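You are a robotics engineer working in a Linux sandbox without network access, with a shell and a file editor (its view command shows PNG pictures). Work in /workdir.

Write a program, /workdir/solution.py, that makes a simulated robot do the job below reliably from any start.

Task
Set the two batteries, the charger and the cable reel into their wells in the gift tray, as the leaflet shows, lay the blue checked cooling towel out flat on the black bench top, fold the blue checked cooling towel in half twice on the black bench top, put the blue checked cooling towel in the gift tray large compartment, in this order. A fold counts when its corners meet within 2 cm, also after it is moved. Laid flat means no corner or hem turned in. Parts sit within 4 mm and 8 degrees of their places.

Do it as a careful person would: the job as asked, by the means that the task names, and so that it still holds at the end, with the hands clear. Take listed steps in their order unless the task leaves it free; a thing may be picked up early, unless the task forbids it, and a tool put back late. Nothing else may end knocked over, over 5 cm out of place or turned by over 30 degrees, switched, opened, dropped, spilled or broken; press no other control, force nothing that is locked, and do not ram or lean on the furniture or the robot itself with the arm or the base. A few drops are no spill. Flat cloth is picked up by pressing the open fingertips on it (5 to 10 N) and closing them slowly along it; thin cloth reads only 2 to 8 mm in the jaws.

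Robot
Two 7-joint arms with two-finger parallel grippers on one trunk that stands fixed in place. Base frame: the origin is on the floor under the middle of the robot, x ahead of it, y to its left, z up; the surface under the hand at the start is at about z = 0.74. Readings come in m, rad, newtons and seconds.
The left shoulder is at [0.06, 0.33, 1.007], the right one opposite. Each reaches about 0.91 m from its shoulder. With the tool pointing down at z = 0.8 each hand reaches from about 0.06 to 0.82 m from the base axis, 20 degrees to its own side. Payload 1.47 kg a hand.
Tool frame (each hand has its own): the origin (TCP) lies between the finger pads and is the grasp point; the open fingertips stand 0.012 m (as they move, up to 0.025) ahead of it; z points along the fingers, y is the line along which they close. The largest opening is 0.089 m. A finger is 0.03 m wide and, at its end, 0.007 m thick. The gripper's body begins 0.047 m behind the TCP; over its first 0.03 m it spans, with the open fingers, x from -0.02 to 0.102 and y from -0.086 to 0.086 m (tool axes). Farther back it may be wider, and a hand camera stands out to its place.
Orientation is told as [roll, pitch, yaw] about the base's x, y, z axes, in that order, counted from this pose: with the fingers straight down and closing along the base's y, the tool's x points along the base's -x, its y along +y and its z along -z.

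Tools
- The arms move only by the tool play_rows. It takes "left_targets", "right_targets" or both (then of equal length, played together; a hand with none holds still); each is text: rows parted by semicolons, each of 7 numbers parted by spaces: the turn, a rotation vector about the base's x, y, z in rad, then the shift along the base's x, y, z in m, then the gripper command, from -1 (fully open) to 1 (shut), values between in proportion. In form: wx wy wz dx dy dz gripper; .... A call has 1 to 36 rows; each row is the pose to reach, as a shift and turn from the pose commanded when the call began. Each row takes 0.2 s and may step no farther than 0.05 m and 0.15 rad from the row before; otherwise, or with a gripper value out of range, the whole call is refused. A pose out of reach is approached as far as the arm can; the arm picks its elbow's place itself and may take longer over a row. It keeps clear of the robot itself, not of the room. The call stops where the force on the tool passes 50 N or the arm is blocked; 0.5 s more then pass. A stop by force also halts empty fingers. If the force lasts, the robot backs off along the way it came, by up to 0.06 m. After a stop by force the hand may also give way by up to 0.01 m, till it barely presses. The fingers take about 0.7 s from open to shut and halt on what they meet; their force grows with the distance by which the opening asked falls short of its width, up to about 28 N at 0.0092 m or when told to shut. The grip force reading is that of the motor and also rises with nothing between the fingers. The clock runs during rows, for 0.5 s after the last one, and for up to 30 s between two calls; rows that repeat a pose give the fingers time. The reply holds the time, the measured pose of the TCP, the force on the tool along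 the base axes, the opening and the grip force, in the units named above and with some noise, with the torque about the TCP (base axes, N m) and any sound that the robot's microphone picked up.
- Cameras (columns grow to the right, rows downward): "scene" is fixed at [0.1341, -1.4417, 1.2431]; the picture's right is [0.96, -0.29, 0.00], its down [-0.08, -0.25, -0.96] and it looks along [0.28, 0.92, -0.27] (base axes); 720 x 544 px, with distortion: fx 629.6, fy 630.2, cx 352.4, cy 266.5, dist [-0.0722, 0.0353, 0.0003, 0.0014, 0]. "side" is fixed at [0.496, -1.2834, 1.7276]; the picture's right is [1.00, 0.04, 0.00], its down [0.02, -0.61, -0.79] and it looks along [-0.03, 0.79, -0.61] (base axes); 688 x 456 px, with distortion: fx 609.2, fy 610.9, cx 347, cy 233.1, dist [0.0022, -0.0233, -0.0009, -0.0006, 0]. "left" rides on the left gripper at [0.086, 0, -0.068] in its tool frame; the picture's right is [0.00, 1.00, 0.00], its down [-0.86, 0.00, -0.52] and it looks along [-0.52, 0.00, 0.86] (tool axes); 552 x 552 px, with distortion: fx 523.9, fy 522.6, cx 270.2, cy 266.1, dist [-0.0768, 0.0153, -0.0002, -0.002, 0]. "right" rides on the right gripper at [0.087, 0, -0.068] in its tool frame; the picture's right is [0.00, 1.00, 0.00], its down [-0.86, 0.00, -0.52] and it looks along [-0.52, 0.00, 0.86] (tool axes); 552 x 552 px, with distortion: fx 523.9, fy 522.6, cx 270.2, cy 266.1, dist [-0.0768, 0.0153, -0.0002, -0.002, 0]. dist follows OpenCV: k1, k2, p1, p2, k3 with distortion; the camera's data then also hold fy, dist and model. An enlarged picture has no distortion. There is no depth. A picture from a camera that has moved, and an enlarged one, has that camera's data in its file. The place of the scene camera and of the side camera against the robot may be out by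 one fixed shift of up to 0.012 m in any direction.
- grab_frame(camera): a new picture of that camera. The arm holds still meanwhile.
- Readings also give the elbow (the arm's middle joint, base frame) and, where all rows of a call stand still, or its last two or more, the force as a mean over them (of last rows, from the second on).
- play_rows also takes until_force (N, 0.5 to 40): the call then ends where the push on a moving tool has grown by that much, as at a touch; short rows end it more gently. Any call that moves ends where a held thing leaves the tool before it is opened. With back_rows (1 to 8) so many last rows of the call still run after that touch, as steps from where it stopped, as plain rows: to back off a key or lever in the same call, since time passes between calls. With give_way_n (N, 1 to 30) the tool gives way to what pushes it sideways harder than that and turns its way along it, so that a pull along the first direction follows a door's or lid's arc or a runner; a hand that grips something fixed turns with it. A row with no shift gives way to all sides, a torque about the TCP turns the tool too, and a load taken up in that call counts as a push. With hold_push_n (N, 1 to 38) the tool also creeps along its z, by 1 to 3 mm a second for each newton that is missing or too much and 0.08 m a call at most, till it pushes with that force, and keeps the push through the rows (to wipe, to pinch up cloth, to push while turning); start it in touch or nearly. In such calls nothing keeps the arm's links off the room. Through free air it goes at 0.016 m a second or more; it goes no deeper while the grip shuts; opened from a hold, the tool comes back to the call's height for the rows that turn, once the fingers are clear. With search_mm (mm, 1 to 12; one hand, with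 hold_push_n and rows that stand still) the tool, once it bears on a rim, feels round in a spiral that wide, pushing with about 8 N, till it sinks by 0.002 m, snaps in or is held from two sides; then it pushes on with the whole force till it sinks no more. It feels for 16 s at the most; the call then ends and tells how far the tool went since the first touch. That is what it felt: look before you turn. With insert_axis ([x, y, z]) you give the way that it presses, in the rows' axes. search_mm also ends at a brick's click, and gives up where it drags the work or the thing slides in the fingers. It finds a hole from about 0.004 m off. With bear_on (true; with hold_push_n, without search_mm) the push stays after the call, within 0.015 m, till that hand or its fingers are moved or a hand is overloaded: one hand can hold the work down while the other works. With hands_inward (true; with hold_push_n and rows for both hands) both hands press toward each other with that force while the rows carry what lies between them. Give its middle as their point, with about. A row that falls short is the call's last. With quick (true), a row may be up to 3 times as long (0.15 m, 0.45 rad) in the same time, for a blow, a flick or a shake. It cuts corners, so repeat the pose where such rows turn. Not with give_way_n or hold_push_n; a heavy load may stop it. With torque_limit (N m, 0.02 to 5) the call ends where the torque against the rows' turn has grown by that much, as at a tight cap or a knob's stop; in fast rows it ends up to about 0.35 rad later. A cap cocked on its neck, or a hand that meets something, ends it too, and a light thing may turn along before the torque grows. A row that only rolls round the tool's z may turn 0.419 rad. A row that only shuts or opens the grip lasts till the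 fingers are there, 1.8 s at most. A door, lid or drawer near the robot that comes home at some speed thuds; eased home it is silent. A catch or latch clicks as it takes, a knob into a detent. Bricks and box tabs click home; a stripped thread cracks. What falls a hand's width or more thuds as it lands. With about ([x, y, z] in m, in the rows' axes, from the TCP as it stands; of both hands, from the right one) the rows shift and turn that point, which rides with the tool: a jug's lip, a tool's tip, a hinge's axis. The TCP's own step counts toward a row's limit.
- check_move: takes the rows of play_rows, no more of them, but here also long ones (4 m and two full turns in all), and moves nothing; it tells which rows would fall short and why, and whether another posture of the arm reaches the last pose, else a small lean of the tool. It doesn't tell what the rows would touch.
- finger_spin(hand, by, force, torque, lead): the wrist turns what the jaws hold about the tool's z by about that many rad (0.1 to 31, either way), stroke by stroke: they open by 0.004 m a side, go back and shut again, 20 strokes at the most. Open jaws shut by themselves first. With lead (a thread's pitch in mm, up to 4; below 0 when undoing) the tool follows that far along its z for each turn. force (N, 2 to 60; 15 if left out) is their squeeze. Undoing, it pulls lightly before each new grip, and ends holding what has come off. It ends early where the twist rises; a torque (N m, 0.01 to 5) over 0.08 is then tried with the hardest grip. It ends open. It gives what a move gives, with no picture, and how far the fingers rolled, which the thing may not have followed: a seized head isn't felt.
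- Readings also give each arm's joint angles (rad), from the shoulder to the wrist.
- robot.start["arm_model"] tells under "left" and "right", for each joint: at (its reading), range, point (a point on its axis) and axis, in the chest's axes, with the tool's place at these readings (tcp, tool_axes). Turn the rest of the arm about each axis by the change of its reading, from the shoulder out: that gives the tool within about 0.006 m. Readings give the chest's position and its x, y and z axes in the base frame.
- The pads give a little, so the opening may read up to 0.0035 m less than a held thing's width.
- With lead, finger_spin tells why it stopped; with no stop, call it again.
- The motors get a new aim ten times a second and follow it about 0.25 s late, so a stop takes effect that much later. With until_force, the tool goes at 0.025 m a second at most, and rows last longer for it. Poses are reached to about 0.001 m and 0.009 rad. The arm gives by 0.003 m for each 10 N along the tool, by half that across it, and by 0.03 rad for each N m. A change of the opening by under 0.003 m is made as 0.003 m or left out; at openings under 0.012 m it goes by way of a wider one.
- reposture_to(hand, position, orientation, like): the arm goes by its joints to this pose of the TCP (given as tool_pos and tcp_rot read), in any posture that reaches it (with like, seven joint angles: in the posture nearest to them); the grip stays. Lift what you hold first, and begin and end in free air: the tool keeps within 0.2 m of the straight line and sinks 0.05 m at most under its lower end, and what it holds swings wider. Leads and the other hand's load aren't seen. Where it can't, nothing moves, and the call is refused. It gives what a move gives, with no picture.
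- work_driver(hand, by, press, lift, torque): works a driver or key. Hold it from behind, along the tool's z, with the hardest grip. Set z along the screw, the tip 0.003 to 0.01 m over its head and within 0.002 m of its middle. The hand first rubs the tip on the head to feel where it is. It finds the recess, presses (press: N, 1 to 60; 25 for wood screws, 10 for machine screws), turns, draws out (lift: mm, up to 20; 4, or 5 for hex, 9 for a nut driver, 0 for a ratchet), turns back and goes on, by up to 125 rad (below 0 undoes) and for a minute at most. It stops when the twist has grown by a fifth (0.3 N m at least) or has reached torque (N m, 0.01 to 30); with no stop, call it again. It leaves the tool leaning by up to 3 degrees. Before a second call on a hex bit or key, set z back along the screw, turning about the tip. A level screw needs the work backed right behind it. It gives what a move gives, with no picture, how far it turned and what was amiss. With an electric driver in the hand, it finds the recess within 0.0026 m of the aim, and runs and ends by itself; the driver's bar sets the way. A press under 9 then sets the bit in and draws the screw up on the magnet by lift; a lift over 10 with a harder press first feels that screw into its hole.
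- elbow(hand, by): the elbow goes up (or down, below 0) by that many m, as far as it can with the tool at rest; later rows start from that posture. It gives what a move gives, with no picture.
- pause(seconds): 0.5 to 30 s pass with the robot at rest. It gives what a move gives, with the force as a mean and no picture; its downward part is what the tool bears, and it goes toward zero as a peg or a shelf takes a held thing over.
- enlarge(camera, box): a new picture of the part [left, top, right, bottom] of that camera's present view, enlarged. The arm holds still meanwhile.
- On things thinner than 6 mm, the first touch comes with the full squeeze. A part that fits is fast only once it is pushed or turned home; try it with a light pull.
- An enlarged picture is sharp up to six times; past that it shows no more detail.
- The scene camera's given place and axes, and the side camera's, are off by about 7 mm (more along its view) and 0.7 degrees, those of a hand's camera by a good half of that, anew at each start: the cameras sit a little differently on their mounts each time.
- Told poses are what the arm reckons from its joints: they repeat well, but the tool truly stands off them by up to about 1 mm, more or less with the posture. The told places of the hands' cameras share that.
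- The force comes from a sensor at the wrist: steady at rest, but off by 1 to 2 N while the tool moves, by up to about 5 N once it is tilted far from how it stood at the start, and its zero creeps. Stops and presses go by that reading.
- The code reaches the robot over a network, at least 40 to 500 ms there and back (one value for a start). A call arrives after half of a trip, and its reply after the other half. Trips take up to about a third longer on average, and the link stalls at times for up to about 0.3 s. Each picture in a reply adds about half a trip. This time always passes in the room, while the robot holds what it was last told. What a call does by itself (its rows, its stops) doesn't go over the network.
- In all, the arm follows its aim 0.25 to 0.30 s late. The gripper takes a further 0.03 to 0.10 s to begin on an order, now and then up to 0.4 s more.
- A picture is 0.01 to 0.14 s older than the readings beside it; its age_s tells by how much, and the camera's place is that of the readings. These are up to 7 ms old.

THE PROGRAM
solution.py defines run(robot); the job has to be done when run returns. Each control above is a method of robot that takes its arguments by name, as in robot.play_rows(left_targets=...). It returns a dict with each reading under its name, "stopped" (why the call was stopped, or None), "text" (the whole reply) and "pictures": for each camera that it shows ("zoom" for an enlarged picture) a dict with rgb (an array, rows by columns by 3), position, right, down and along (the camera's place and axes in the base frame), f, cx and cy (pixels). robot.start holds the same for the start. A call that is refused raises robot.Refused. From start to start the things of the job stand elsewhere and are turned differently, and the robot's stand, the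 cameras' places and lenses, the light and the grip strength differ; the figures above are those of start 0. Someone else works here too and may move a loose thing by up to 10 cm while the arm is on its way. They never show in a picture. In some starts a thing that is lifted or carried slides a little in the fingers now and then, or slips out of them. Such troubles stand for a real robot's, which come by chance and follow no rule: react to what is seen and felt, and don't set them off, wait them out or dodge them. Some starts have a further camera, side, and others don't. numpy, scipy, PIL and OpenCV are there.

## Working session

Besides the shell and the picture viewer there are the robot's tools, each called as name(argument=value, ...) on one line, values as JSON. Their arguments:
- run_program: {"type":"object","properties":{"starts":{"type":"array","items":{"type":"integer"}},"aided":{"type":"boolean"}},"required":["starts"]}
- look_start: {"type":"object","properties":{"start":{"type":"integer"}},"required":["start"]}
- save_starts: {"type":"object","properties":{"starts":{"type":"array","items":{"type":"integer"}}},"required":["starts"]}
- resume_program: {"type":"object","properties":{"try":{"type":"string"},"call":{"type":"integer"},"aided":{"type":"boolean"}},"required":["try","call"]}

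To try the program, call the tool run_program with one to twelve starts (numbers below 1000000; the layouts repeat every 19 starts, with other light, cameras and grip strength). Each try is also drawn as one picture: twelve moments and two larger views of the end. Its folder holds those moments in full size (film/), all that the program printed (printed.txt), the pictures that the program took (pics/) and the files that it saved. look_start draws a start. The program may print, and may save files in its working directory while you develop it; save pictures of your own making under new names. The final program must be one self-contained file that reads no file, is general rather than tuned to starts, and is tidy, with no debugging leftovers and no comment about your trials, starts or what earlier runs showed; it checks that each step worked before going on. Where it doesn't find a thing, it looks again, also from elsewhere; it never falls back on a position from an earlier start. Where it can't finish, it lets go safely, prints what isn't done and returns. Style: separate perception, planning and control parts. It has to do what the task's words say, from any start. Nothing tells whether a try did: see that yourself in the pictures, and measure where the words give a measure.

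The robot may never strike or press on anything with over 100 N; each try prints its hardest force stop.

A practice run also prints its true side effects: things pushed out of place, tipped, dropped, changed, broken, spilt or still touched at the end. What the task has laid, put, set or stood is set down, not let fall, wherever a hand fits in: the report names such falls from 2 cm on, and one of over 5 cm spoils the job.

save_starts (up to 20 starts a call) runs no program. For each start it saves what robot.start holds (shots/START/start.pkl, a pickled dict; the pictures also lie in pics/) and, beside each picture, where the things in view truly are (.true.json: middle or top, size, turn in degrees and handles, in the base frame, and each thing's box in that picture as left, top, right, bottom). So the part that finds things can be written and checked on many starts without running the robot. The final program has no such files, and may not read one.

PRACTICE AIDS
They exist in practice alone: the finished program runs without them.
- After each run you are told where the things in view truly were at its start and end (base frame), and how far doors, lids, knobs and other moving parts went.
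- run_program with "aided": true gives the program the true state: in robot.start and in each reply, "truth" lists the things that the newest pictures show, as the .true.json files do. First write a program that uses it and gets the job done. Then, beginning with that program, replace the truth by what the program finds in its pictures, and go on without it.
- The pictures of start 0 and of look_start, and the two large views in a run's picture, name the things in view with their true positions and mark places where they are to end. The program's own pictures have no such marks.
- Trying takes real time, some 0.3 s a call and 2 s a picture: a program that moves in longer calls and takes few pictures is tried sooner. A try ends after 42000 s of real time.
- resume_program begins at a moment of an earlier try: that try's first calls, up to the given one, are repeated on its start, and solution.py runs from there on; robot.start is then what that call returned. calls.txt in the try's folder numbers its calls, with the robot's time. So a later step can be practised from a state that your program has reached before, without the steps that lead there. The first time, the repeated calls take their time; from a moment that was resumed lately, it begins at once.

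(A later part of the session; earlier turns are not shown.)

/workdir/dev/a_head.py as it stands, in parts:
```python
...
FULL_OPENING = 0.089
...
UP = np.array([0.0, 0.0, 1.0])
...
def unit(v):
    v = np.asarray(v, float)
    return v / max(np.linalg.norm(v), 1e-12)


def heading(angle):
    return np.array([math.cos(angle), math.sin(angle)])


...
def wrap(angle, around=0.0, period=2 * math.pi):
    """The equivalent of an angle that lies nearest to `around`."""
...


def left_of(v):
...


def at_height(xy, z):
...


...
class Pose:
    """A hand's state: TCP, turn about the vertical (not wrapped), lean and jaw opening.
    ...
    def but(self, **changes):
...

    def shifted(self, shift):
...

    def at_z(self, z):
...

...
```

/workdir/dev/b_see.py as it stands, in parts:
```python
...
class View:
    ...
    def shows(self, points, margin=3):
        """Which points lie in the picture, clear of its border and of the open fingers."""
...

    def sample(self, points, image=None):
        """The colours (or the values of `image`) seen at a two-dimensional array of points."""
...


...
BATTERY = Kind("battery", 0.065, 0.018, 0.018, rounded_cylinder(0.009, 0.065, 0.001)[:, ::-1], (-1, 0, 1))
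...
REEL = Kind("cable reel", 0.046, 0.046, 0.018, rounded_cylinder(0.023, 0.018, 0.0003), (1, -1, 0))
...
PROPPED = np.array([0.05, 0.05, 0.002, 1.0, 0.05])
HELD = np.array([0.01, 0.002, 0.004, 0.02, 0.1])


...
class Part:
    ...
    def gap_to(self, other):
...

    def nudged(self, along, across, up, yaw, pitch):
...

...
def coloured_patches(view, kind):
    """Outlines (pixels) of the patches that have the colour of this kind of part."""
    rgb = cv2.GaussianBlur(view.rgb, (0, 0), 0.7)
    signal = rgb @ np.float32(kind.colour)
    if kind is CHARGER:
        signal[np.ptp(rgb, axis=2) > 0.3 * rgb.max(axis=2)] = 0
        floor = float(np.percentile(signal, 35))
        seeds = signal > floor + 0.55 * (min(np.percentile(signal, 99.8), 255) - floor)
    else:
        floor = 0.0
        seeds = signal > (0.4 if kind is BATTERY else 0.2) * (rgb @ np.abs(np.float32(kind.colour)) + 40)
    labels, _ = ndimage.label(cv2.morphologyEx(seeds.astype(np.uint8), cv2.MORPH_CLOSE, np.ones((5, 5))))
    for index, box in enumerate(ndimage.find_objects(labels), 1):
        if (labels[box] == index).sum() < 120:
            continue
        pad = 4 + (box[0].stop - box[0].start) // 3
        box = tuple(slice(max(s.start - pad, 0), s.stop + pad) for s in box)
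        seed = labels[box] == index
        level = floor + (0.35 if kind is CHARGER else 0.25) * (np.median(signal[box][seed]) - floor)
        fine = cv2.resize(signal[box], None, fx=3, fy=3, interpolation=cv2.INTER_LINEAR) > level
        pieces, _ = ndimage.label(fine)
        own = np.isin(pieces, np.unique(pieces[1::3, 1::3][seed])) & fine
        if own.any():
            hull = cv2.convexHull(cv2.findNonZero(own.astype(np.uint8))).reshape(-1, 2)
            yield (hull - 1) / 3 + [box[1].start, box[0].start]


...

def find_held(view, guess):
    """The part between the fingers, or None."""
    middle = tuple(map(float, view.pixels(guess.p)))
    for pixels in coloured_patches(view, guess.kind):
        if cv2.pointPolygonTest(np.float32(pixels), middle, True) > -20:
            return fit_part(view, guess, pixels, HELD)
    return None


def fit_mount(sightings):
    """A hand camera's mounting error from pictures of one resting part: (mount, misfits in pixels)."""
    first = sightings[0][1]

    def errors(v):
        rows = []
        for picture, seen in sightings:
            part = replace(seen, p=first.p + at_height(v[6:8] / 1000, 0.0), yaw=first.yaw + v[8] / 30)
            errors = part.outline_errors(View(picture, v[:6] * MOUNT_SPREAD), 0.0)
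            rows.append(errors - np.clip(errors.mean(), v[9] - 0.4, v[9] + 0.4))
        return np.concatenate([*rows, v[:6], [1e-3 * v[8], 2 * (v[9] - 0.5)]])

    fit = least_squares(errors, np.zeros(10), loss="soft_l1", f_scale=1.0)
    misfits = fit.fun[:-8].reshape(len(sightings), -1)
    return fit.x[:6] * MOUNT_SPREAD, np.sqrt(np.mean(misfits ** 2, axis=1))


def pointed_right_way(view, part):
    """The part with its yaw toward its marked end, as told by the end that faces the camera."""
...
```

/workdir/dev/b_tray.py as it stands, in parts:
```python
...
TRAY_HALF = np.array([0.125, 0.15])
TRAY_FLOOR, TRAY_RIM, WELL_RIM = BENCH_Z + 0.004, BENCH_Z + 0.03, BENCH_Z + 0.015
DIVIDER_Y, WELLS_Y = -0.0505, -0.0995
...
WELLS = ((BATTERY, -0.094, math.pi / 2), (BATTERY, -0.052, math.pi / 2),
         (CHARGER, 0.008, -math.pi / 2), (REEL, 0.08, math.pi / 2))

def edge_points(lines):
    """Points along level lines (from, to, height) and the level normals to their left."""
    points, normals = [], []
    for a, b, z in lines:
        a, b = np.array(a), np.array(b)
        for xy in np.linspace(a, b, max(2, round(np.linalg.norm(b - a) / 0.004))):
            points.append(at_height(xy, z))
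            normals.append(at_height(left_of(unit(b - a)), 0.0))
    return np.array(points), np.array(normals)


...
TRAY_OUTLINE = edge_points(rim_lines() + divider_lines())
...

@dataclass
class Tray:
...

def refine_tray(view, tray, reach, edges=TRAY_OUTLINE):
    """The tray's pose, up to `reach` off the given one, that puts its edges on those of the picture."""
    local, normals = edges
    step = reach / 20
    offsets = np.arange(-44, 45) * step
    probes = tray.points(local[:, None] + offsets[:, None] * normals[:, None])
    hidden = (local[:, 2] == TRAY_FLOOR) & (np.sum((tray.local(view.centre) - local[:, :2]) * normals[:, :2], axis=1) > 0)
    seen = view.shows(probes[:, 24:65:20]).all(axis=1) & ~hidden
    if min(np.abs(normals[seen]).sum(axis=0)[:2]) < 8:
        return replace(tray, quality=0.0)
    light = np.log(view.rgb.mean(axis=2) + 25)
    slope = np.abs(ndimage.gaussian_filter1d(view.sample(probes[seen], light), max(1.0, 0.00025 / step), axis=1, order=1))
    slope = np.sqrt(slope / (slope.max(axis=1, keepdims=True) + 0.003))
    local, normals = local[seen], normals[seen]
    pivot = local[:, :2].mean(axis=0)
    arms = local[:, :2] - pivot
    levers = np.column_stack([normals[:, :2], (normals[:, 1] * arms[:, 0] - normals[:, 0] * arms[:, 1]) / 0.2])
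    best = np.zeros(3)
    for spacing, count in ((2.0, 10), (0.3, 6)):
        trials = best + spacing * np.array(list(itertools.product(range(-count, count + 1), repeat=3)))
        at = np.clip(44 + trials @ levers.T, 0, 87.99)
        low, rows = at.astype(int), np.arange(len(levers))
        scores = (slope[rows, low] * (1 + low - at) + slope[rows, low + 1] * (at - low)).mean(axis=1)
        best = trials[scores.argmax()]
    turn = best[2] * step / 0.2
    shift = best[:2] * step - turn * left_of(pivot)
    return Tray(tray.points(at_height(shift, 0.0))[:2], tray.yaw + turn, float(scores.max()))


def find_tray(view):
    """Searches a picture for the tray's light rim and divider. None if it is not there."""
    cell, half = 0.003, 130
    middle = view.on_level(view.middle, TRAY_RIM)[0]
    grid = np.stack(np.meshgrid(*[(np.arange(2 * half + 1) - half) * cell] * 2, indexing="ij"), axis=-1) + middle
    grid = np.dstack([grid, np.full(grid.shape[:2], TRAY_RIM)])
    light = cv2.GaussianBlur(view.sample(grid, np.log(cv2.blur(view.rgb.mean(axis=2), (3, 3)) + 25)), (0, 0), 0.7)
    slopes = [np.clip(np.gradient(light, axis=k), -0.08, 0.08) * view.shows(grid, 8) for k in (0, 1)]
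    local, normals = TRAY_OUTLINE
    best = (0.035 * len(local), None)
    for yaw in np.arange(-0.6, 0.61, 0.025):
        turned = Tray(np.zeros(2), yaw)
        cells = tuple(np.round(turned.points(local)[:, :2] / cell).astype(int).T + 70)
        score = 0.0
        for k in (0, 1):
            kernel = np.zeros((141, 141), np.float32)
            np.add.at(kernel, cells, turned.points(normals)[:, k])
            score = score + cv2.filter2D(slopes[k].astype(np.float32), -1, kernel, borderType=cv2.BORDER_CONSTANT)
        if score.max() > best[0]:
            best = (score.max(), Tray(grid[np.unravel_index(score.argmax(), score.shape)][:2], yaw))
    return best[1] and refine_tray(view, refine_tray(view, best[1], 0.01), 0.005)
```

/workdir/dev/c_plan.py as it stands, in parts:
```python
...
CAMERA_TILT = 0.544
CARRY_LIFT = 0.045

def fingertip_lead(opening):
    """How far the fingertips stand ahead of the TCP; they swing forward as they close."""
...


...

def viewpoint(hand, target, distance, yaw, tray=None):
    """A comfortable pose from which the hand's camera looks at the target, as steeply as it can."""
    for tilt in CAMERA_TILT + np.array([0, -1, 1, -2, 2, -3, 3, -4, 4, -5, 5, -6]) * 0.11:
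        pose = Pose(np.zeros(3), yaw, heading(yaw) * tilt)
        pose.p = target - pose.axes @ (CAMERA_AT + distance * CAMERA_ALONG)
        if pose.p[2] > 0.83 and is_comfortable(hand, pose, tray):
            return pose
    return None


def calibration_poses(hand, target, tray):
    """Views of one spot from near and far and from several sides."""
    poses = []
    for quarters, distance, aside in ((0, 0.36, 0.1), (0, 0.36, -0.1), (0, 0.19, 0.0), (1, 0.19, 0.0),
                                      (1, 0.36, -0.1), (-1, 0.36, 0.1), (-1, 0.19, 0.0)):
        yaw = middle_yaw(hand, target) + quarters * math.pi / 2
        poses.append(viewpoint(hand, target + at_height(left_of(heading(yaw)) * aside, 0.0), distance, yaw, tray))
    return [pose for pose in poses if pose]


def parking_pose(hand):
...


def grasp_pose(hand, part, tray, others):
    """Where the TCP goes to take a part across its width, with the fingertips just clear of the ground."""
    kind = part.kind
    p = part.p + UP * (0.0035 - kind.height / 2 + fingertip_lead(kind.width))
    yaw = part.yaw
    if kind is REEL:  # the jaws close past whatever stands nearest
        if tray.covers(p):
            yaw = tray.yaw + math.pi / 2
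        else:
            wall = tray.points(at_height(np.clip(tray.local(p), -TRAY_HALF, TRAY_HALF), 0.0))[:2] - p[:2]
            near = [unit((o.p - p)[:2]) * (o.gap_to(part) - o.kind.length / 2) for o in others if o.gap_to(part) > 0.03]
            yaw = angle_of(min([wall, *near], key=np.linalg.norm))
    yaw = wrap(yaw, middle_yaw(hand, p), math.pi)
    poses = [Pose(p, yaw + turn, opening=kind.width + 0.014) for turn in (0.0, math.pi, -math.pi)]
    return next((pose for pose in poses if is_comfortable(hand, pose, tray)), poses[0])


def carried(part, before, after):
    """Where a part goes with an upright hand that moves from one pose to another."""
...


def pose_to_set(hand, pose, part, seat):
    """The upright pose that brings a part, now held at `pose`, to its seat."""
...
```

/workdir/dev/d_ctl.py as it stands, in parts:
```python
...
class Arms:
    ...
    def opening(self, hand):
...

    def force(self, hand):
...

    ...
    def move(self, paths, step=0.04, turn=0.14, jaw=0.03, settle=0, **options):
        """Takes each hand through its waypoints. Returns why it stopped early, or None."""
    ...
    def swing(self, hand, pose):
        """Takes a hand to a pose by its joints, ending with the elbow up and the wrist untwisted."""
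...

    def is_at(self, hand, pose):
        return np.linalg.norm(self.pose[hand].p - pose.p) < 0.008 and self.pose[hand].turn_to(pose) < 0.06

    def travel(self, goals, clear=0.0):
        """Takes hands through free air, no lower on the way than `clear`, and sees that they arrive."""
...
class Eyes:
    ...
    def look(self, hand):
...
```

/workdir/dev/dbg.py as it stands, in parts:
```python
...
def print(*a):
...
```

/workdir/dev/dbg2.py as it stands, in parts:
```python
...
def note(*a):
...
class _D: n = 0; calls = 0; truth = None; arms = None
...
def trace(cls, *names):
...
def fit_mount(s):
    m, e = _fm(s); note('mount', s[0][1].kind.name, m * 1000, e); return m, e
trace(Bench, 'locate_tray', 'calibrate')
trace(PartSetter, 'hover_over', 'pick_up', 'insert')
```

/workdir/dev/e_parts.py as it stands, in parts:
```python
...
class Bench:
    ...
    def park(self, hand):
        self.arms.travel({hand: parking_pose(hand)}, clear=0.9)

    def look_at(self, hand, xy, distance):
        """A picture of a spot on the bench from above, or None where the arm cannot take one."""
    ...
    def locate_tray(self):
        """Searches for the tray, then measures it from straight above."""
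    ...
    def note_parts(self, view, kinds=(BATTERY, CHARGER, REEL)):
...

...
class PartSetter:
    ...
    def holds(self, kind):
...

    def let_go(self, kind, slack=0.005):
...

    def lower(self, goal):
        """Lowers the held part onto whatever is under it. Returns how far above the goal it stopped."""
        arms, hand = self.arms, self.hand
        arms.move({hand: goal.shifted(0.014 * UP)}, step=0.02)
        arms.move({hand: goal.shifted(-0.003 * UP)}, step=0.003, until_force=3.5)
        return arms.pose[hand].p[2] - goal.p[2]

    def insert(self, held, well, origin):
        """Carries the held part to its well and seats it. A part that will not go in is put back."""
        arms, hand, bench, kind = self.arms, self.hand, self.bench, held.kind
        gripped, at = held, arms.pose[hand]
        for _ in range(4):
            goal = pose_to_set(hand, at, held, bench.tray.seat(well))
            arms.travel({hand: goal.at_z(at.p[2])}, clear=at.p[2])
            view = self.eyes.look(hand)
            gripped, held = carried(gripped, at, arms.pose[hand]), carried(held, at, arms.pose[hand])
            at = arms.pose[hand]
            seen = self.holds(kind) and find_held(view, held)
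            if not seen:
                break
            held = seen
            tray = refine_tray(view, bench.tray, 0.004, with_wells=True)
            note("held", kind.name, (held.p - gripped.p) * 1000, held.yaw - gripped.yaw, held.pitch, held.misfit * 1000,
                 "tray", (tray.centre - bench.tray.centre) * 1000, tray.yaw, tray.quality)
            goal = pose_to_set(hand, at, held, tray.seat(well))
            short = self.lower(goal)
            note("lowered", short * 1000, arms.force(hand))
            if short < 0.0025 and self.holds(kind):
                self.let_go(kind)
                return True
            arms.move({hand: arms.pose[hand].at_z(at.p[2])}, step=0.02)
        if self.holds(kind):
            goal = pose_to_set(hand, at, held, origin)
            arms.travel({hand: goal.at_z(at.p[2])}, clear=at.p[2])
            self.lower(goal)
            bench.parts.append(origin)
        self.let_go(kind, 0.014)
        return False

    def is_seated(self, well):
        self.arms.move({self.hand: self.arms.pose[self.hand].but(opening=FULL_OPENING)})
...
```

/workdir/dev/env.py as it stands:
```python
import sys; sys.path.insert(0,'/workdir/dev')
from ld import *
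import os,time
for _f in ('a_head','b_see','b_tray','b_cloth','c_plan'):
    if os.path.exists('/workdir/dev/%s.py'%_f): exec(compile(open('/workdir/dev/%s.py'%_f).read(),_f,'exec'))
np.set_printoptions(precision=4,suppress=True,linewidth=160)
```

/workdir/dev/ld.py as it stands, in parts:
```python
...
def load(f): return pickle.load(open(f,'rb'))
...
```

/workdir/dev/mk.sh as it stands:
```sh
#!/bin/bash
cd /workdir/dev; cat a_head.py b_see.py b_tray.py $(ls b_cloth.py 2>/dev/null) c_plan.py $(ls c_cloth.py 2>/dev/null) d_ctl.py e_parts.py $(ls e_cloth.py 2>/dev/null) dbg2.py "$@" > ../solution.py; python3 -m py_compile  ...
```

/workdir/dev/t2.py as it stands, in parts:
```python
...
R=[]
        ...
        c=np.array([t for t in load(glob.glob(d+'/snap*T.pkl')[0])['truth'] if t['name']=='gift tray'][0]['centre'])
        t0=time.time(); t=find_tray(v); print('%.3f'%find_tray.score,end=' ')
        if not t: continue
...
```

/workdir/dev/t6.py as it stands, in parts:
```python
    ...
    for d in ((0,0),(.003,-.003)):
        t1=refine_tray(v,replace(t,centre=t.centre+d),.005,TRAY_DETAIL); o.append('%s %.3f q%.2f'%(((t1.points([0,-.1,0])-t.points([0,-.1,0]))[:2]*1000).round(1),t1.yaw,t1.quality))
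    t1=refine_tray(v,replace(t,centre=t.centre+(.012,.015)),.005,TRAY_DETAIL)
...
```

```bash
cd /workdir/dev && python3 - <<'E'
s=open('b_tray.py').read()
i=s.index("def edge_points"); j=s.index("@dataclass")
s=s[:i]+'''def wall_edges(walls):
    """Points on both edges of the walls' light tops, with the level normals toward the top.

    A wall is given by the two ends of its middle line, its top's width and its height."""
    points, normals = [], []
    for a, b, width, z in walls:
        a, b = np.array(a), np.array(b)
        for xy, side in itertools.product(np.linspace(a, b, max(2, round(np.linalg.norm(b - a) / 0.004))), (-1, 1)):
            normals.append(at_height(side * left_of(unit(b - a)), 0.0))
            points.append(at_height(xy, z) - normals[-1] * width / 2)
    return np.array(points), np.array(normals)


def tray_walls():
    x, y = TRAY_HALF - 0.0015
    return ([((at, -0.135), (at, 0.135), 0.003, TRAY_RIM) for at in (-x, x)]
            + [((-0.11, at), (0.11, at), 0.003, TRAY_RIM) for at in (-y, DIVIDER_Y, y)])


def well_walls():
    walls = []
    for (kind, at, _), side, end in itertools.product(WELLS, (-1, 1), (-1, 1)):
        x, y = kind.width / 2, kind.length / 2
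        walls += [((at + side * (x + 0.0027), WELLS_Y + end * 0.016),
                   (at + side * (x + 0.0027), WELLS_Y + end * (y - 0.001)), 0.0012, WELL_RIM),
                  ((at + side * 0.002, WELLS_Y + end * (y + 0.0027)),
                   (at + side * x, WELLS_Y + end * (y + 0.0027)), 0.0012, WELL_RIM)]
    return walls


TRAY_EDGES = wall_edges(tray_walls() + well_walls())


'''+s[j:]
i=s.index("    hidden = (local"); j=s.index("    if min(np.abs")
s=s[:i]+"    seen = view.shows(probes[:, 24:65:20]).all(axis=1)\n"+s[j:]
s=s.replace("def refine_tray(view, tray, reach, edges=TRAY_OUTLINE):","def refine_tray(view, tray, reach):").replace("local, normals = edges","local, normals = TRAY_EDGES")
i=s.index("    slope = np.abs(nd"); j=s.index("    local, normals = local[seen]")
s=s[:i]+'''    slope = ndimage.gaussian_filter1d(view.sample(probes[seen], light), max(1.0, 0.0003 / step), axis=1, order=1)
    slope /= np.abs(slope).max(axis=1, keepdims=True) + 0.003
'''+s[j:]
s=s.replace("    local, normals = TRAY_OUTLINE\n","""    local, normals = wall_edges(tray_walls())
    outer = np.sum(normals[:, :2] * local[:, :2], axis=1) < 0
    local, normals = local[outer], normals[outer]
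""")
open('b_tray.py','w').write(s)
E
sed -i 's/,TRAY_DETAIL//g' t6.py; python3 t6.py | awk 'NR%1==0' ; sed -i "s/; print('%.3f'%find_tray.score,end=' ')//" t2.py; python3 t2.py | cut -c1-100
```

```text
3 12 -3.1 [1.  0.8] 0.001 q0.52 [1.1 0.7] 0.002 q0.50 off q0.03 0.3s
3 13 -1.6 [0.5 0.5] 0.000 q0.41 [0.6 0.3] -0.002 q0.39 off q0.08 0.1s
3 14 -4.7 [0.5 0.5] 0.000 q0.48 [0.5 0.5] 0.000 q0.46 off q0.10 0.1s
3 15 -1.6 [-0.3  0.2] 0.004 q0.35 [-0.4  0.2] 0.004 q0.35 off q0.06 0.1s
3 16 -4.7 [0.3 0.7] 0.001 q0.38 [-0.2  0.7] 0.002 q0.36 off q0.08 0.1s
3 17 -1.6 [0.5 1. ] 0.000 q0.34 [0.5 0.9] -0.002 q0.34 off q0.06 0.1s
3 18 -1.6 [0.4 1.2] 0.002 q0.36 [0.5 1.2] 0.000 q0.37 off q0.06 0.1s
3 19 -1.6 [0. 1.] 0.000 q0.36 [0.2 1. ] 0.000 q0.34 off q0.05 0.1s
3 20 -1.6 [0.5 1.5] 0.002 q0.34 [0.5 1.3] 0.000 q0.31 off q0.08 0.1s
3 21 -1.6 [0.4 1. ] 0.003 q0.35 [0.7 1.1] 0.002 q0.34 off q0.05 0.1s
3 22 -1.6 [-0.1  0.6] 0.005 q0.39 [-0.2  0.7] 0.004 q0.39 off q0.07 0.1s
6 19 -3.1 [ 0.  -0.2] 0.000 q0.50 [ 0.1 -0.3] 0.001 q0.49 off q0.04 0.3s
6 22 -1.6 [ 0.6 -0.5] -0.006 q0.29 [ 0.5 -0.5] -0.009 q0.27 off q0.05 0.1s
6 23 -1.6 [ 0.4 -0.7] -0.009 q0.28 [ 0.6 -0.4] -0.006 q0.28 off q0.09 0.1s
6 24 -1.6 [ 0.8 -0.6] -0.002 q0.29 [ 1.  -0.3] 0.000 q0.27 off q0.06 0.1s
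6 25 -1.6 [ 0.4 -0.8] -0.006 q0.30 [ 0.5 -0.8] -0.005 q0.28 off q0.06 0.1s
6 28 -1.6 [ 0.7 -0.6] -0.002 q0.25 [ 0.8 -0.8] -0.007 q0.26 off q0.06 0.1s
6 29 -1.6 [ 0.7 -1. ] -0.005 q0.30 [ 0.6 -1. ] -0.007 q0.29 off q0.06 0.1s
0 33 -3.1 [-0.7 -0.2] 0.000 q0.39 [-0.7 -0.2] 0.000 q0.39 off q0.06 0.3s
0 36 -4.7 [-0.4 -0.5] -0.011 q0.17 [-0.1 -0.4] -0.008 q0.15 off q0.05 0.1s
0 37 -4.7 [-0.6  0.2] -0.003 q0.32 [-0.5  0.1] -0.002 q0.30 off q0.04 0.1s
0 40 -4.7 [-0.3  0.5] 0.000 q0.23 [-0.5  0.5] 0.000 q0.21 off q0.08 0.1s
0 41 -4.8 [-0.5  0.2] 0.000 q0.24 [-0.7  0.2] 0.000 q0.22 off q0.11 0.1s
0 44 -4.7 [-0.1  0.4] -0.002 q0.24 [0.  0.5] 0.000 q0.22 off q0.09 0.1s
0 45 -4.9 [-0.3 -0.3] 0.001 q0.19 [-0.2 -0.3] 0.002 q0.17 off q0.07 0.1s
0 46 -4.7 [-0.2  0. ] -0.003 q0.24 [-0.2 -0.1] -0.002 q0.23 off q0.09 0.1s
0 49 -1.6 [-1.  -0.5] 0.000 q0.24 [-1.  -0.5] 0.000 q0.21 off q0.06 0.1s
0 50 -1.6 [-1.  -0.3] 0.000 q0.25 [-1.1 -0.2] -0.002 q0.23 off q0.09 0.1s
0 S [ 0.1 -0.1] 0.04 q 0.40 t 1.1 | 0 T [-0.7  0.5] 0.13 q 0.34 t 1.0 | 
1 S [2.2 0. ] 0.17 q 0.58 t 0.9 | 1 T [ 2.1 -0. ] 0.17 q 0.54 t 1.0 | 
12 S [ 0.6 -0.2] -0.06 q 0.59 t 0.9 | 12 T [0.5 0.2] -0.10 q 0.46 t 1.0 | 
16 S [1.9 0.2] -0.08 q 0.52 t 0.8 | 16 T [2.  0.1] -0.09 q 0.53 t 1.0 | 
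18 S [-2.2 -1.8] -0.62 q 0.58 t 0.8 | 18 T [-1.4 -1.2] -0.49 q 0.52 t 0.9 | 
3 S [0.3 0.5] 0.00 q 0.56 t 0.8 | 3 T [0.3 0.5] -0.04 q 0.50 t 1.0 | 
4 S [-1.1 -1.2] 0.24 q 0.55 t 0.9 | 4 T [-0.8 -0.7] 0.24 q 0.43 t 1.1 | 
6 S [-2.2 -0.3] 0.57 q 0.34 t 0.8 | 6 T [1.8 2.2] 0.21 q 0.14 t 1.0 | 
7 S [1.1 0.9] 0.11 q 0.52 t 0.9 | 7 T [1.1 0.5] 0.03 q 0.37 t 1.1 | 
9 S [-0.  -1.2] 0.21 q 0.46 t 0.8 | 9 T [-0.3 -0.5] 0.21 q 0.34 t 0.8 | 
```

```bash
cd /workdir && cat runs/020_start{0,6,18}/log.txt | grep -v snap | cut -c1-150; python3 - <<'E'
import pickle
s=pickle.load(open('shots/0/start.pkl','rb'))
print([j['range'] for j in s['arm_model']['left']['joints']] if 'joints' in s['arm_model']['left'] else s['arm_model']['left'])
E
```

```text
survey t 6.8 real 4 ('l',[0.4614,0.2694,1.198],3.14,[0.5,-1.0,-0.1],0.0888) ('r',[0.4409,-0.3299,1.1974],-3.14,[0.8,-0.1,-0.1],0.0888)
gift battery[0.278, 0.015, 0.749] [0.14, 0.045, 0.866, 2.445, -0.054, 0.674, -0.068]
gift battery[0.258, -0.27, 0.749] [0.12, -0.826, 0.236, 3.103, 0.232, 0.866, -0.96]
charger [-0.782, -0.799, 0.56, 3.046, 0.511, 0.89, 0.653]
cable reel [-1.381, -0.52, 1.997, 2.15, 0.635, 0.864, 0.819]
survey t 7.2 real 5 ('l',[0.4611,0.2696,1.1961],3.14,[0.1,0.2,0.0],0.0888) ('r',[0.4419,-0.3295,1.1968],-3.14,[0.9,-0.3,0.0],0.0888)
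gift battery[0.492, 0.223, 0.749] [-1.97, -1.038, 2.604, 0.956, 0.487, 1.229, 0.817]
gift battery[0.323, -0.044, 0.749] [-1.491, 0.052, 2.313, 2.524, -0.061, 0.653, 0.939]
charger [-2.011, 0.738, 2.149, 2.864, -0.789, 0.916, 0.677]
cable reel [0.058, 0.815, 0.962, 1.646, -0.744, 1.086, -0.192]
survey t 7.1 real 4 ('l',[0.4608,0.2702,1.1977],3.14,[-0.1,-0.1,0.2],0.0889) ('r',[0.4419,-0.3302,1.1982],-3.14,[1.5,-1.1,-0.1],0.0889)
skip left 3.141592653589793 0.36
gift battery[0.581, -0.198, 0.749] [-1.897, -0.82, 1.948, 1.885, 0.88, 1.08, -0.578]
gift battery[0.354, -0.401, 0.749] [-1.466, -0.993, 1.278, 2.721, 1.063, 1.155, 0.518]
charger [-1.326, -0.202, 0.916, 2.618, 0.258, 0.667, -1.677]
cable reel [-1.429, -0.887, 1.529, 2.396, 1.037, 1.119, 0.41]
{'at': [0.69639, -0.18919, -0.22515, 2.1129, -0.04451, 1.21353, -2.65063], 'range': [[-3.05433, 3.05433], [-2.02458, 2.05949], [-3.05433, 3.05433], [-0.05236, 3.15905], [-3.05433, 3.05433], [-1.65806, 3.10669], [-3.05433, 3.05433]], 'point': [[0.06, 0.33, 0.0], [0.06, 0.33, 0.0], [0.0177, 0.3653, 0.2878], [0.0638, 0.3421, 0.2974], [0.3723, 0.1812, 0.2501], [0.3723, 0.1812, 0.2501], [0.4393, 0.1453, 0.1531]], 'axis': [[0.0, 0.0, -1.0], [0.6415, 0.7671, 0.0], [0.1443, -0.1206, -0.9822], [0.457, 0.8885, -0.042], [-0.8262, 0.4416, 0.3498], [0.4712, 0.882, -0.0004], [0.0003, 0.0003, 1.0]], 'slides': [False, False, False, False, False, False, False], 'tcp': [0.4393, 0.1453, 0.0033], 'tool_axes': [[-1.0, -0.0003, 0.0003], [-0.0003, 1.0, -0.0003], [-0.0003, -0.0003, -1.0]]}
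```

```bash
cd /workdir/dev
python3 - <<'E'
s=open('b_see.py').read()
s=s.replace("(0.4 if kind is BATTERY else 0.2)","(0.4 if kind is BATTERY else 0.12)")
i=s.index("def find_held"); j=s.index("def fit_mount"); s=s[:i]+s[j:]
s=s.replace("HELD = np.array([0.01, 0.002, 0.004, 0.02, 0.1])\n","")
open('b_see.py','w').write(s)
s=open('c_plan.py').read()
s=s.replace("CARRY_LIFT = 0.045","CARRY_LIFT = 0.042\nGRIP_HEIGHT = 0.0065  # of the fingertips over a part's underside: they do not fit between a well's brackets")
s=s.replace("UP * (0.0035 - kind","UP * (GRIP_HEIGHT - kind").replace(", with the fingertips just clear of the ground.",".")
s=s.replace("def viewpoint(hand, target, distance, yaw, tray=None):","def viewpoint(hand, target, distance, yaw, tray=None, tilt=CAMERA_TILT):").replace("the target, as steeply as it can.\"\"\"","the target.\n\n    The hand's tilt is kept near the given one, by default that for a view straight down.\"\"\"")
s=s.replace("""    for tilt in CAMERA_TILT + np.array([0, -1, 1, -2, 2, -3, 3, -4, 4, -5, 5, -6]) * 0.11:
        pose = Pose(np.zeros(3), yaw, heading(yaw) * tilt)""","""    for change in (0, -1, 1, -2, 2, -3, 3, -4, 4, -5, 5, -6):
        pose = Pose(np.zeros(3), yaw, heading(yaw) * (tilt + 0.11 * change))""")
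s=s.replace("""        poses.append(viewpoint(hand, target + at_height(left_of(heading(yaw)) * aside, 0.0), distance, yaw, tray))
    return [pose for pose in poses if pose]""","""        spot = target + at_height(left_of(heading(yaw)) * aside, 0.0)
        poses.append(viewpoint(hand, spot, distance, yaw, tray, tilt=0.1 if quarters else CAMERA_TILT))
    return [pose for pose in poses if pose and np.linalg.norm(pose.lean) < 0.7]""")
open('c_plan.py','w').write(s)
s=open('e_parts.py').read()
s=s.replace("""        self.arms.travel({hand: parking_pose(hand)}, clear=0.9)
""","""        self.arms.travel({hand: parking_pose(hand)}, clear=0.9)
        self.arms.straighten(hand)
""")
i=s.index("    def lower(self"); 
s=s[:i]+'''    def lower(self, goal):
        """Lowers the held part until something is touched. Returns how far above the goal that was."""
        arms, hand = self.arms, self.hand
        arms.move({hand: goal.shifted(0.015 * UP)}, step=0.02)
        arms.move({hand: goal}, step=0.003, until_force=3.5)
        return arms.pose[hand].p[2] - goal.p[2]

    def insert(self, held, well, origin):
        """Carries the held part to its well and lets it in. A part that will not go in is put back."""
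        arms, hand, bench, kind = self.arms, self.hand, self.bench, held.kind
        at, tray_moved = arms.pose[hand], False
        for aside in (0.0, 0.0025, -0.0025):
            arms.travel({hand: pose_to_set(hand, at, held, bench.tray.seat(well)).at_z(at.p[2])}, clear=at.p[2])
            tray = refine_tray(self.eyes.look(hand), bench.tray, 0.005)
            check_held(carried(held, at, arms.pose[hand]), tray, bench.tray, arms.opening(hand))
            tray_moved = tray.quality < 0.13
            if tray_moved or not self.holds(kind):
                break
            goal = pose_to_set(hand, at, held, tray.seat(well).nudged(aside, 0, 0, 0, 0))
            short = self.lower(goal.at_z(WELL_RIM + 0.001 + fingertip_lead(kind.width)))
            note("lowered", short * 1000, arms.force(hand))
            if short < 0.002 and self.holds(kind):
                self.let_go(kind)
                return True
            arms.move({hand: arms.pose[hand].at_z(at.p[2])}, step=0.02)
        if self.holds(kind):
            goal = pose_to_set(hand, at, held, origin)
            arms.travel({hand: goal.at_z(at.p[2])}, clear=at.p[2])
            self.lower(goal)
            bench.parts.append(origin)
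        self.let_go(kind, 0.014)
        if tray_moved:
            bench.locate_tray()
        return False

    def is_seated(self, well):
        """Looks whether the part lies level in its well and points the right way."""
        self.arms.move({self.hand: self.arms.pose[self.hand].but(opening=FULL_OPENING)})
        view = self.eyes.look(self.hand)
        tray = refine_tray(view, self.bench.tray, 0.005)
        seat = (tray if tray.quality > 0.13 else self.bench.tray).seat(well)
        part = min(self.bench.note_parts(view, [seat.kind]), key=seat.gap_to, default=None)
        note("seated", part and ((part.p - seat.p) * 1000, wrap(pointed_right_way(view, part).yaw - seat.yaw), part.pitch, part.misfit * 1000))
        return bool(part) and (part.gap_to(seat) < 0.0035 and abs(part.p[2] - seat.p[2]) < 0.004 and abs(part.pitch) < 0.1
                               and (part.kind is REEL or abs(wrap(pointed_right_way(view, part).yaw - seat.yaw)) < 0.12))
'''
open('e_parts.py','w').write(s)
s=open('d_ctl.py').read()
s=s.replace('''    def is_at(self''','''    def straighten(self, hand):
        """Brings a drifted arm back to its plain posture, with the hand where it is."""
        joints = self.reading[hand + "_joint angles"]
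        if abs(joints[2]) > 0.9 or abs(joints[4]) > 0.7 or joints[5] < 0:
            with contextlib.suppress(self.robot.Refused):
                self.swing(hand, self.pose[hand])

    def is_at(self''')
open('d_ctl.py','w').write(s)
s=open('a_head.py').read()
s="import contextlib\n"+s
open('a_head.py','w').write(s)
s=open('dbg2.py').read()
s=s.replace("trace(PartSetter, 'hover_over', 'pick_up', 'insert')","""trace(PartSetter, 'try_to_set')
def check_held(e, tray, old, o):
    ts = [t for t in _D.truth or [] if e.kind.name in t['name']]
    t = min(ts, key=lambda t: np.linalg.norm(t['centre'] - e.p), default=None)
    note('held', e.kind.name[:3], _D.n - 1, t and ((t['centre'] - e.p) * 1000).round(1), t and t['tilt'], 'o', o, 'tray', ((tray.centre - old.centre) * 1000).round(1), tray.quality)""").replace("trace(Bench, 'locate_tray', 'calibrate')","trace(Bench, 'get_to_know')").replace("m * 1000, e)","(m * 1000).round(1), e.round(1))")
open('dbg2.py','w').write(s)
E
./mk.sh x1.py
```

```text
(no output)
```

run_program(starts=[0,6,2,5,8,10], aided=true)

```text
start 0: the program crashed; ended at 165 s after 104 calls; force stops 1, the hardest at 50 N; side effects: none; picture: runs/023_start0/film.png
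truly, at the start (base frame, m): gift battery middle [0.278, 0.015, 0.749], turned 154.0 degrees; gift battery middle [0.258, -0.27, 0.749], turned -28.0 degrees; charger middle [0.265, -0.406, 0.751], turned -78.0 degrees; cable reel middle [0.434, -0.031, 0.749], turned -34.0 degrees; blue checked cooling towel middle [0.558, 0.331, 0.759], its own corners [[0.511, 0.412, 0.741], [0.466, 0.367, 0.741], [0.682, 0.285, 0.746], [0.694, 0.401, 0.741]], 30% lying open; black bench top top [0.57, 0.03, 0.74], turned 90.0 degrees; gift tray large compartment top [0.46, -0.241, 0.744], turned -90.0 degrees; gift tray middle [0.46, -0.29, 0.755], turned -90.0 degrees; leaflet middle [0.734, -0.309, 0.873], turned -87.0 degrees
truly, at the end (base frame, m): gift battery middle [0.346, -0.393, 0.753], turned -1.0 degrees; gift battery middle [0.258, -0.27, 0.749], turned -28.0 degrees; charger middle [0.265, -0.406, 0.751], turned -78.0 degrees; cable reel middle [0.434, -0.031, 0.749], turned -34.0 degrees; blue checked cooling towel middle [0.558, 0.331, 0.759], its own corners [[0.511, 0.412, 0.741], [0.466, 0.367, 0.741], [0.682, 0.285, 0.746], [0.694, 0.401, 0.741]], 30% lying open; black bench top top [0.57, 0.03, 0.74], turned 90.0 degrees; gift tray large compartment top [0.443, -0.246, 0.744], turned -91.0 degrees; gift tray middle [0.442, -0.295, 0.755], turned -91.0 degrees; leaflet middle [0.734, -0.309, 0.873], turned -87.0 degrees
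Traceback (most recent call last):
  File "solution.py", line 935, in run
    PartSetter(b).set_all()
    ~~~~~~~~~~~~~~~~~~~~~^^
  File "solution.py", line 779, in set_all
    raise Unfinished("the %s is not in its well" % well[0].name)
<run_path>.Unfinished: the battery is not in its well

start 6: the program crashed; ended at 301 s after 169 calls; force stops 0; side effects: none; picture: runs/023_start6/film.png
truly, at the start (base frame, m): gift battery middle [0.492, 0.223, 0.749], turned -96.0 degrees; gift battery middle [0.323, -0.044, 0.749], turned -94.0 degrees; charger middle [0.321, -0.263, 0.751], turned 9.0 degrees; cable reel middle [0.473, 0.092, 0.749], turned -98.0 degrees; blue checked cooling towel middle [0.56, 0.485, 0.757], its own corners [[0.533, 0.569, 0.741], [0.462, 0.522, 0.741], [0.642, 0.403, 0.749], [0.724, 0.524, 0.741]], 32% lying open; black bench top top [0.62, 0.13, 0.74], turned 90.0 degrees; gift tray large compartment top [0.51, -0.141, 0.744], turned -90.0 degrees; gift tray middle [0.51, -0.19, 0.755], turned -90.0 degrees; leaflet middle [0.77, -0.144, 0.873], turned -93.0 degrees
truly, at the end (base frame, m): gift battery middle [0.427, -0.29, 0.753], turned 1.0 degrees; gift battery middle [0.469, -0.289, 0.753], turned 1.0 degrees; charger middle [0.529, -0.289, 0.755], turned -90.0 degrees; cable reel middle [0.601, -0.289, 0.753], turned -99.0 degrees; blue checked cooling towel middle [0.56, 0.485, 0.757], its own corners [[0.533, 0.569, 0.741], [0.462, 0.522, 0.741], [0.642, 0.403, 0.749], [0.724, 0.524, 0.741]], 32% lying open; black bench top top [0.62, 0.13, 0.74], turned 90.0 degrees; gift tray large compartment top [0.52, -0.141, 0.744], turned -89.0 degrees; gift tray middle [0.521, -0.19, 0.755],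 turned -89.0 degrees; leaflet middle [0.77, -0.144, 0.873], turned -93.0 degrees
Traceback (most recent call last):
  File "solution.py", line 935, in run
    PartSetter(b).set_all()
    ~~~~~~~~~~~~~~~~~~~~~^^
  File "solution.py", line 779, in set_all
    raise Unfinished("the %s is not in its well" % well[0].name)
<run_path>.Unfinished: the cable reel is not in its well

start 2: the program ran to its end; ended at 191 s after 119 calls; force stops 0; side effects: none; picture: runs/023_start2/film.png
truly, at the start (base frame, m): gift battery middle [0.488, 0.038, 0.749], turned -98.0 degrees; gift battery middle [0.417, -0.225, 0.749], turned 79.0 degrees; charger middle [0.423, -0.382, 0.751], turned -110.0 degrees; cable reel middle [0.576, -0.104, 0.749], turned 63.0 degrees; blue checked cooling towel middle [0.65, 0.381, 0.758], its own corners [[0.583, 0.434, 0.741], [0.541, 0.366, 0.741], [0.757, 0.375, 0.742], [0.744, 0.485, 0.741]], 29% lying open; black bench top top [0.72, -0.02, 0.74], turned 90.0 degrees; gift tray large compartment top [0.61, -0.291, 0.744], turned -90.0 degrees; gift tray middle [0.61, -0.34, 0.755], turned -90.0 degrees
truly, at the end (base frame, m): gift battery middle [0.515, -0.44, 0.754], turned 0.0 degrees; gift battery middle [0.557, -0.441, 0.754], turned 0.0 degrees; charger middle [0.617, -0.441, 0.755], turned -90.0 degrees; cable reel middle [0.69, -0.44, 0.753], turned 62.0 degrees; blue checked cooling towel middle [0.65, 0.381, 0.758], its own corners [[0.583, 0.434, 0.741], [0.541, 0.366, 0.741], [0.757, 0.375, 0.742], [0.744, 0.485, 0.741]], 29% lying open; black bench top top [0.72, -0.02, 0.74], turned 90.0 degrees; gift tray large compartment top [0.61, -0.291, 0.744], turned -90.0 degrees; gift tray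 middle [0.61, -0.34, 0.755], turned -90.0 degrees; leaflet middle [0.905, -0.311, 0.873], turned -85.0 degrees

start 5: the program ran to its end; ended at 227 s after 114 calls; force stops 0; side effects: none; picture: runs/023_start5/film.png
truly, at the start (base frame, m): gift battery middle [0.317, -0.113, 0.749], turned 12.0 degrees; gift battery middle [0.326, -0.209, 0.749], turned 50.0 degrees; charger middle [0.404, -0.402, 0.751], turned 16.0 degrees; cable reel middle [0.35, 0.033, 0.749], turned 7.0 degrees; blue checked cooling towel middle [0.567, 0.47, 0.758], its own corners [[0.529, 0.548, 0.741], [0.461, 0.5, 0.741], [0.695, 0.42, 0.749], [0.695, 0.502, 0.741]], 27% lying open; black bench top top [0.62, 0.13, 0.74], turned 90.0 degrees; gift tray large compartment top [0.51, -0.141, 0.744], turned -90.0 degrees; gift tray middle [0.51, -0.19, 0.755], turned -90.0 degrees
truly, at the end (base frame, m): gift battery middle [0.415, -0.289, 0.753], turned -1.0 degrees; gift battery middle [0.458, -0.29, 0.754], turned 0.0 degrees; charger middle [0.517, -0.29, 0.755], turned -90.0 degrees; cable reel middle [0.589, -0.291, 0.753], turned -18.0 degrees; blue checked cooling towel middle [0.567, 0.47, 0.758], its own corners [[0.529, 0.548, 0.741], [0.461, 0.5, 0.741], [0.695, 0.42, 0.749], [0.695, 0.502, 0.741]], 27% lying open; black bench top top [0.62, 0.13, 0.74], turned 90.0 degrees; gift tray large compartment top [0.51, -0.141, 0.744], turned -90.0 degrees; gift tray middle [0.51, -0.19, 0.755], turned -90.0 degrees; leaflet middle [0.824, -0.18, 0.873], turned -80.0 degrees

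start 8: the program crashed; ended at 329 s after 227 calls; force stops 0; side effects: none; picture: runs/023_start8/film.png
truly, at the start (base frame, m): gift battery middle [0.387, -0.179, 0.749], turned 14.0 degrees; gift battery middle [0.445, 0.004, 0.749], turned -126.0 degrees; charger middle [0.369, -0.394, 0.751], turned 27.0 degrees; cable reel middle [0.524, -0.04, 0.749], turned -97.0 degrees; blue checked cooling towel middle [0.635, 0.386, 0.756], its own corners [[0.574, 0.431, 0.741], [0.522, 0.37, 0.741], [0.751, 0.408, 0.742], [0.757, 0.475, 0.741]], 30% lying open; black bench top top [0.67, -0.02, 0.74], turned 90.0 degrees; gift tray large compartment top [0.56, -0.291, 0.744], turned -90.0 degrees; gift tray middle [0.56, -0.34, 0.755], turned -90.0 degrees
truly, at the end (base frame, m): gift battery middle [0.506, -0.44, 0.754], turned -1.0 degrees; gift battery middle [0.464, -0.437, 0.754], turned 0.0 degrees; charger middle [0.566, -0.439, 0.755], turned -90.0 degrees; cable reel middle [0.524, -0.04, 0.749], turned -97.0 degrees; blue checked cooling towel middle [0.635, 0.386, 0.756], its own corners [[0.574, 0.431, 0.741], [0.522, 0.37, 0.741], [0.751, 0.408, 0.742], [0.757, 0.475, 0.741]], 30% lying open; black bench top top [0.67, -0.02, 0.74], turned 90.0 degrees; gift tray large compartment top [0.56, -0.29, 0.744], turned -91.0 degrees; gift tray middle [0.559, -0.339, 0.755], turned -91.0 degrees; leaflet middle [0.832, -0.302, 0.873], turned -99.0 degrees
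Traceback (most recent call last):
  File "solution.py", line 935, in run
    PartSetter(b).set_all()
    ~~~~~~~~~~~~~~~~~~~~~^^
  File "solution.py", line 779, in set_all
    raise Unfinished("the %s is not in its well" % well[0].name)
<run_path>.Unfinished: the charger is not in its well

start 10: the program ran to its end; ended at 285 s after 167 calls; force stops 0; side effects: none; picture: runs/023_start10/film.png
truly, at the start (base frame, m): gift battery middle [0.28, -0.245, 0.749], turned -168.0 degrees; gift battery middle [0.399, -0.455, 0.749], turned 145.0 degrees; charger middle [0.341, -0.277, 0.751], turned 60.0 degrees; cable reel middle [0.408, 0.089, 0.749], turned 85.0 degrees; blue checked cooling towel middle [0.589, 0.377, 0.757], its own corners [[0.544, 0.443, 0.741], [0.48, 0.394, 0.741], [0.72, 0.384, 0.741], [0.745, 0.411, 0.741]], 29% lying open; black bench top top [0.62, 0.08, 0.74], turned 90.0 degrees; gift tray large compartment top [0.51, -0.191, 0.744], turned -90.0 degrees; gift tray middle [0.51, -0.24, 0.755], turned -90.0 degrees
truly, at the end (base frame, m): gift battery middle [0.461, -0.34, 0.754], turned 0.0 degrees; gift battery middle [0.42, -0.341, 0.754], turned 0.0 degrees; charger middle [0.521, -0.341, 0.755], turned -90.0 degrees; cable reel middle [0.592, -0.339, 0.753], turned 81.0 degrees; blue checked cooling towel middle [0.589, 0.377, 0.757], its own corners [[0.544, 0.443, 0.741], [0.48, 0.394, 0.741], [0.72, 0.384, 0.741], [0.745, 0.411, 0.741]], 29% lying open; black bench top top [0.62, 0.08, 0.74], turned 90.0 degrees; gift tray large compartment top [0.513, -0.191, 0.744], turned -90.0 degrees; gift tray middle [0.513, -0.24, 0.755], turned -90.0 degrees; leaflet middle [0.858, -0.256,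 0.873], turned -93.0 degrees
```

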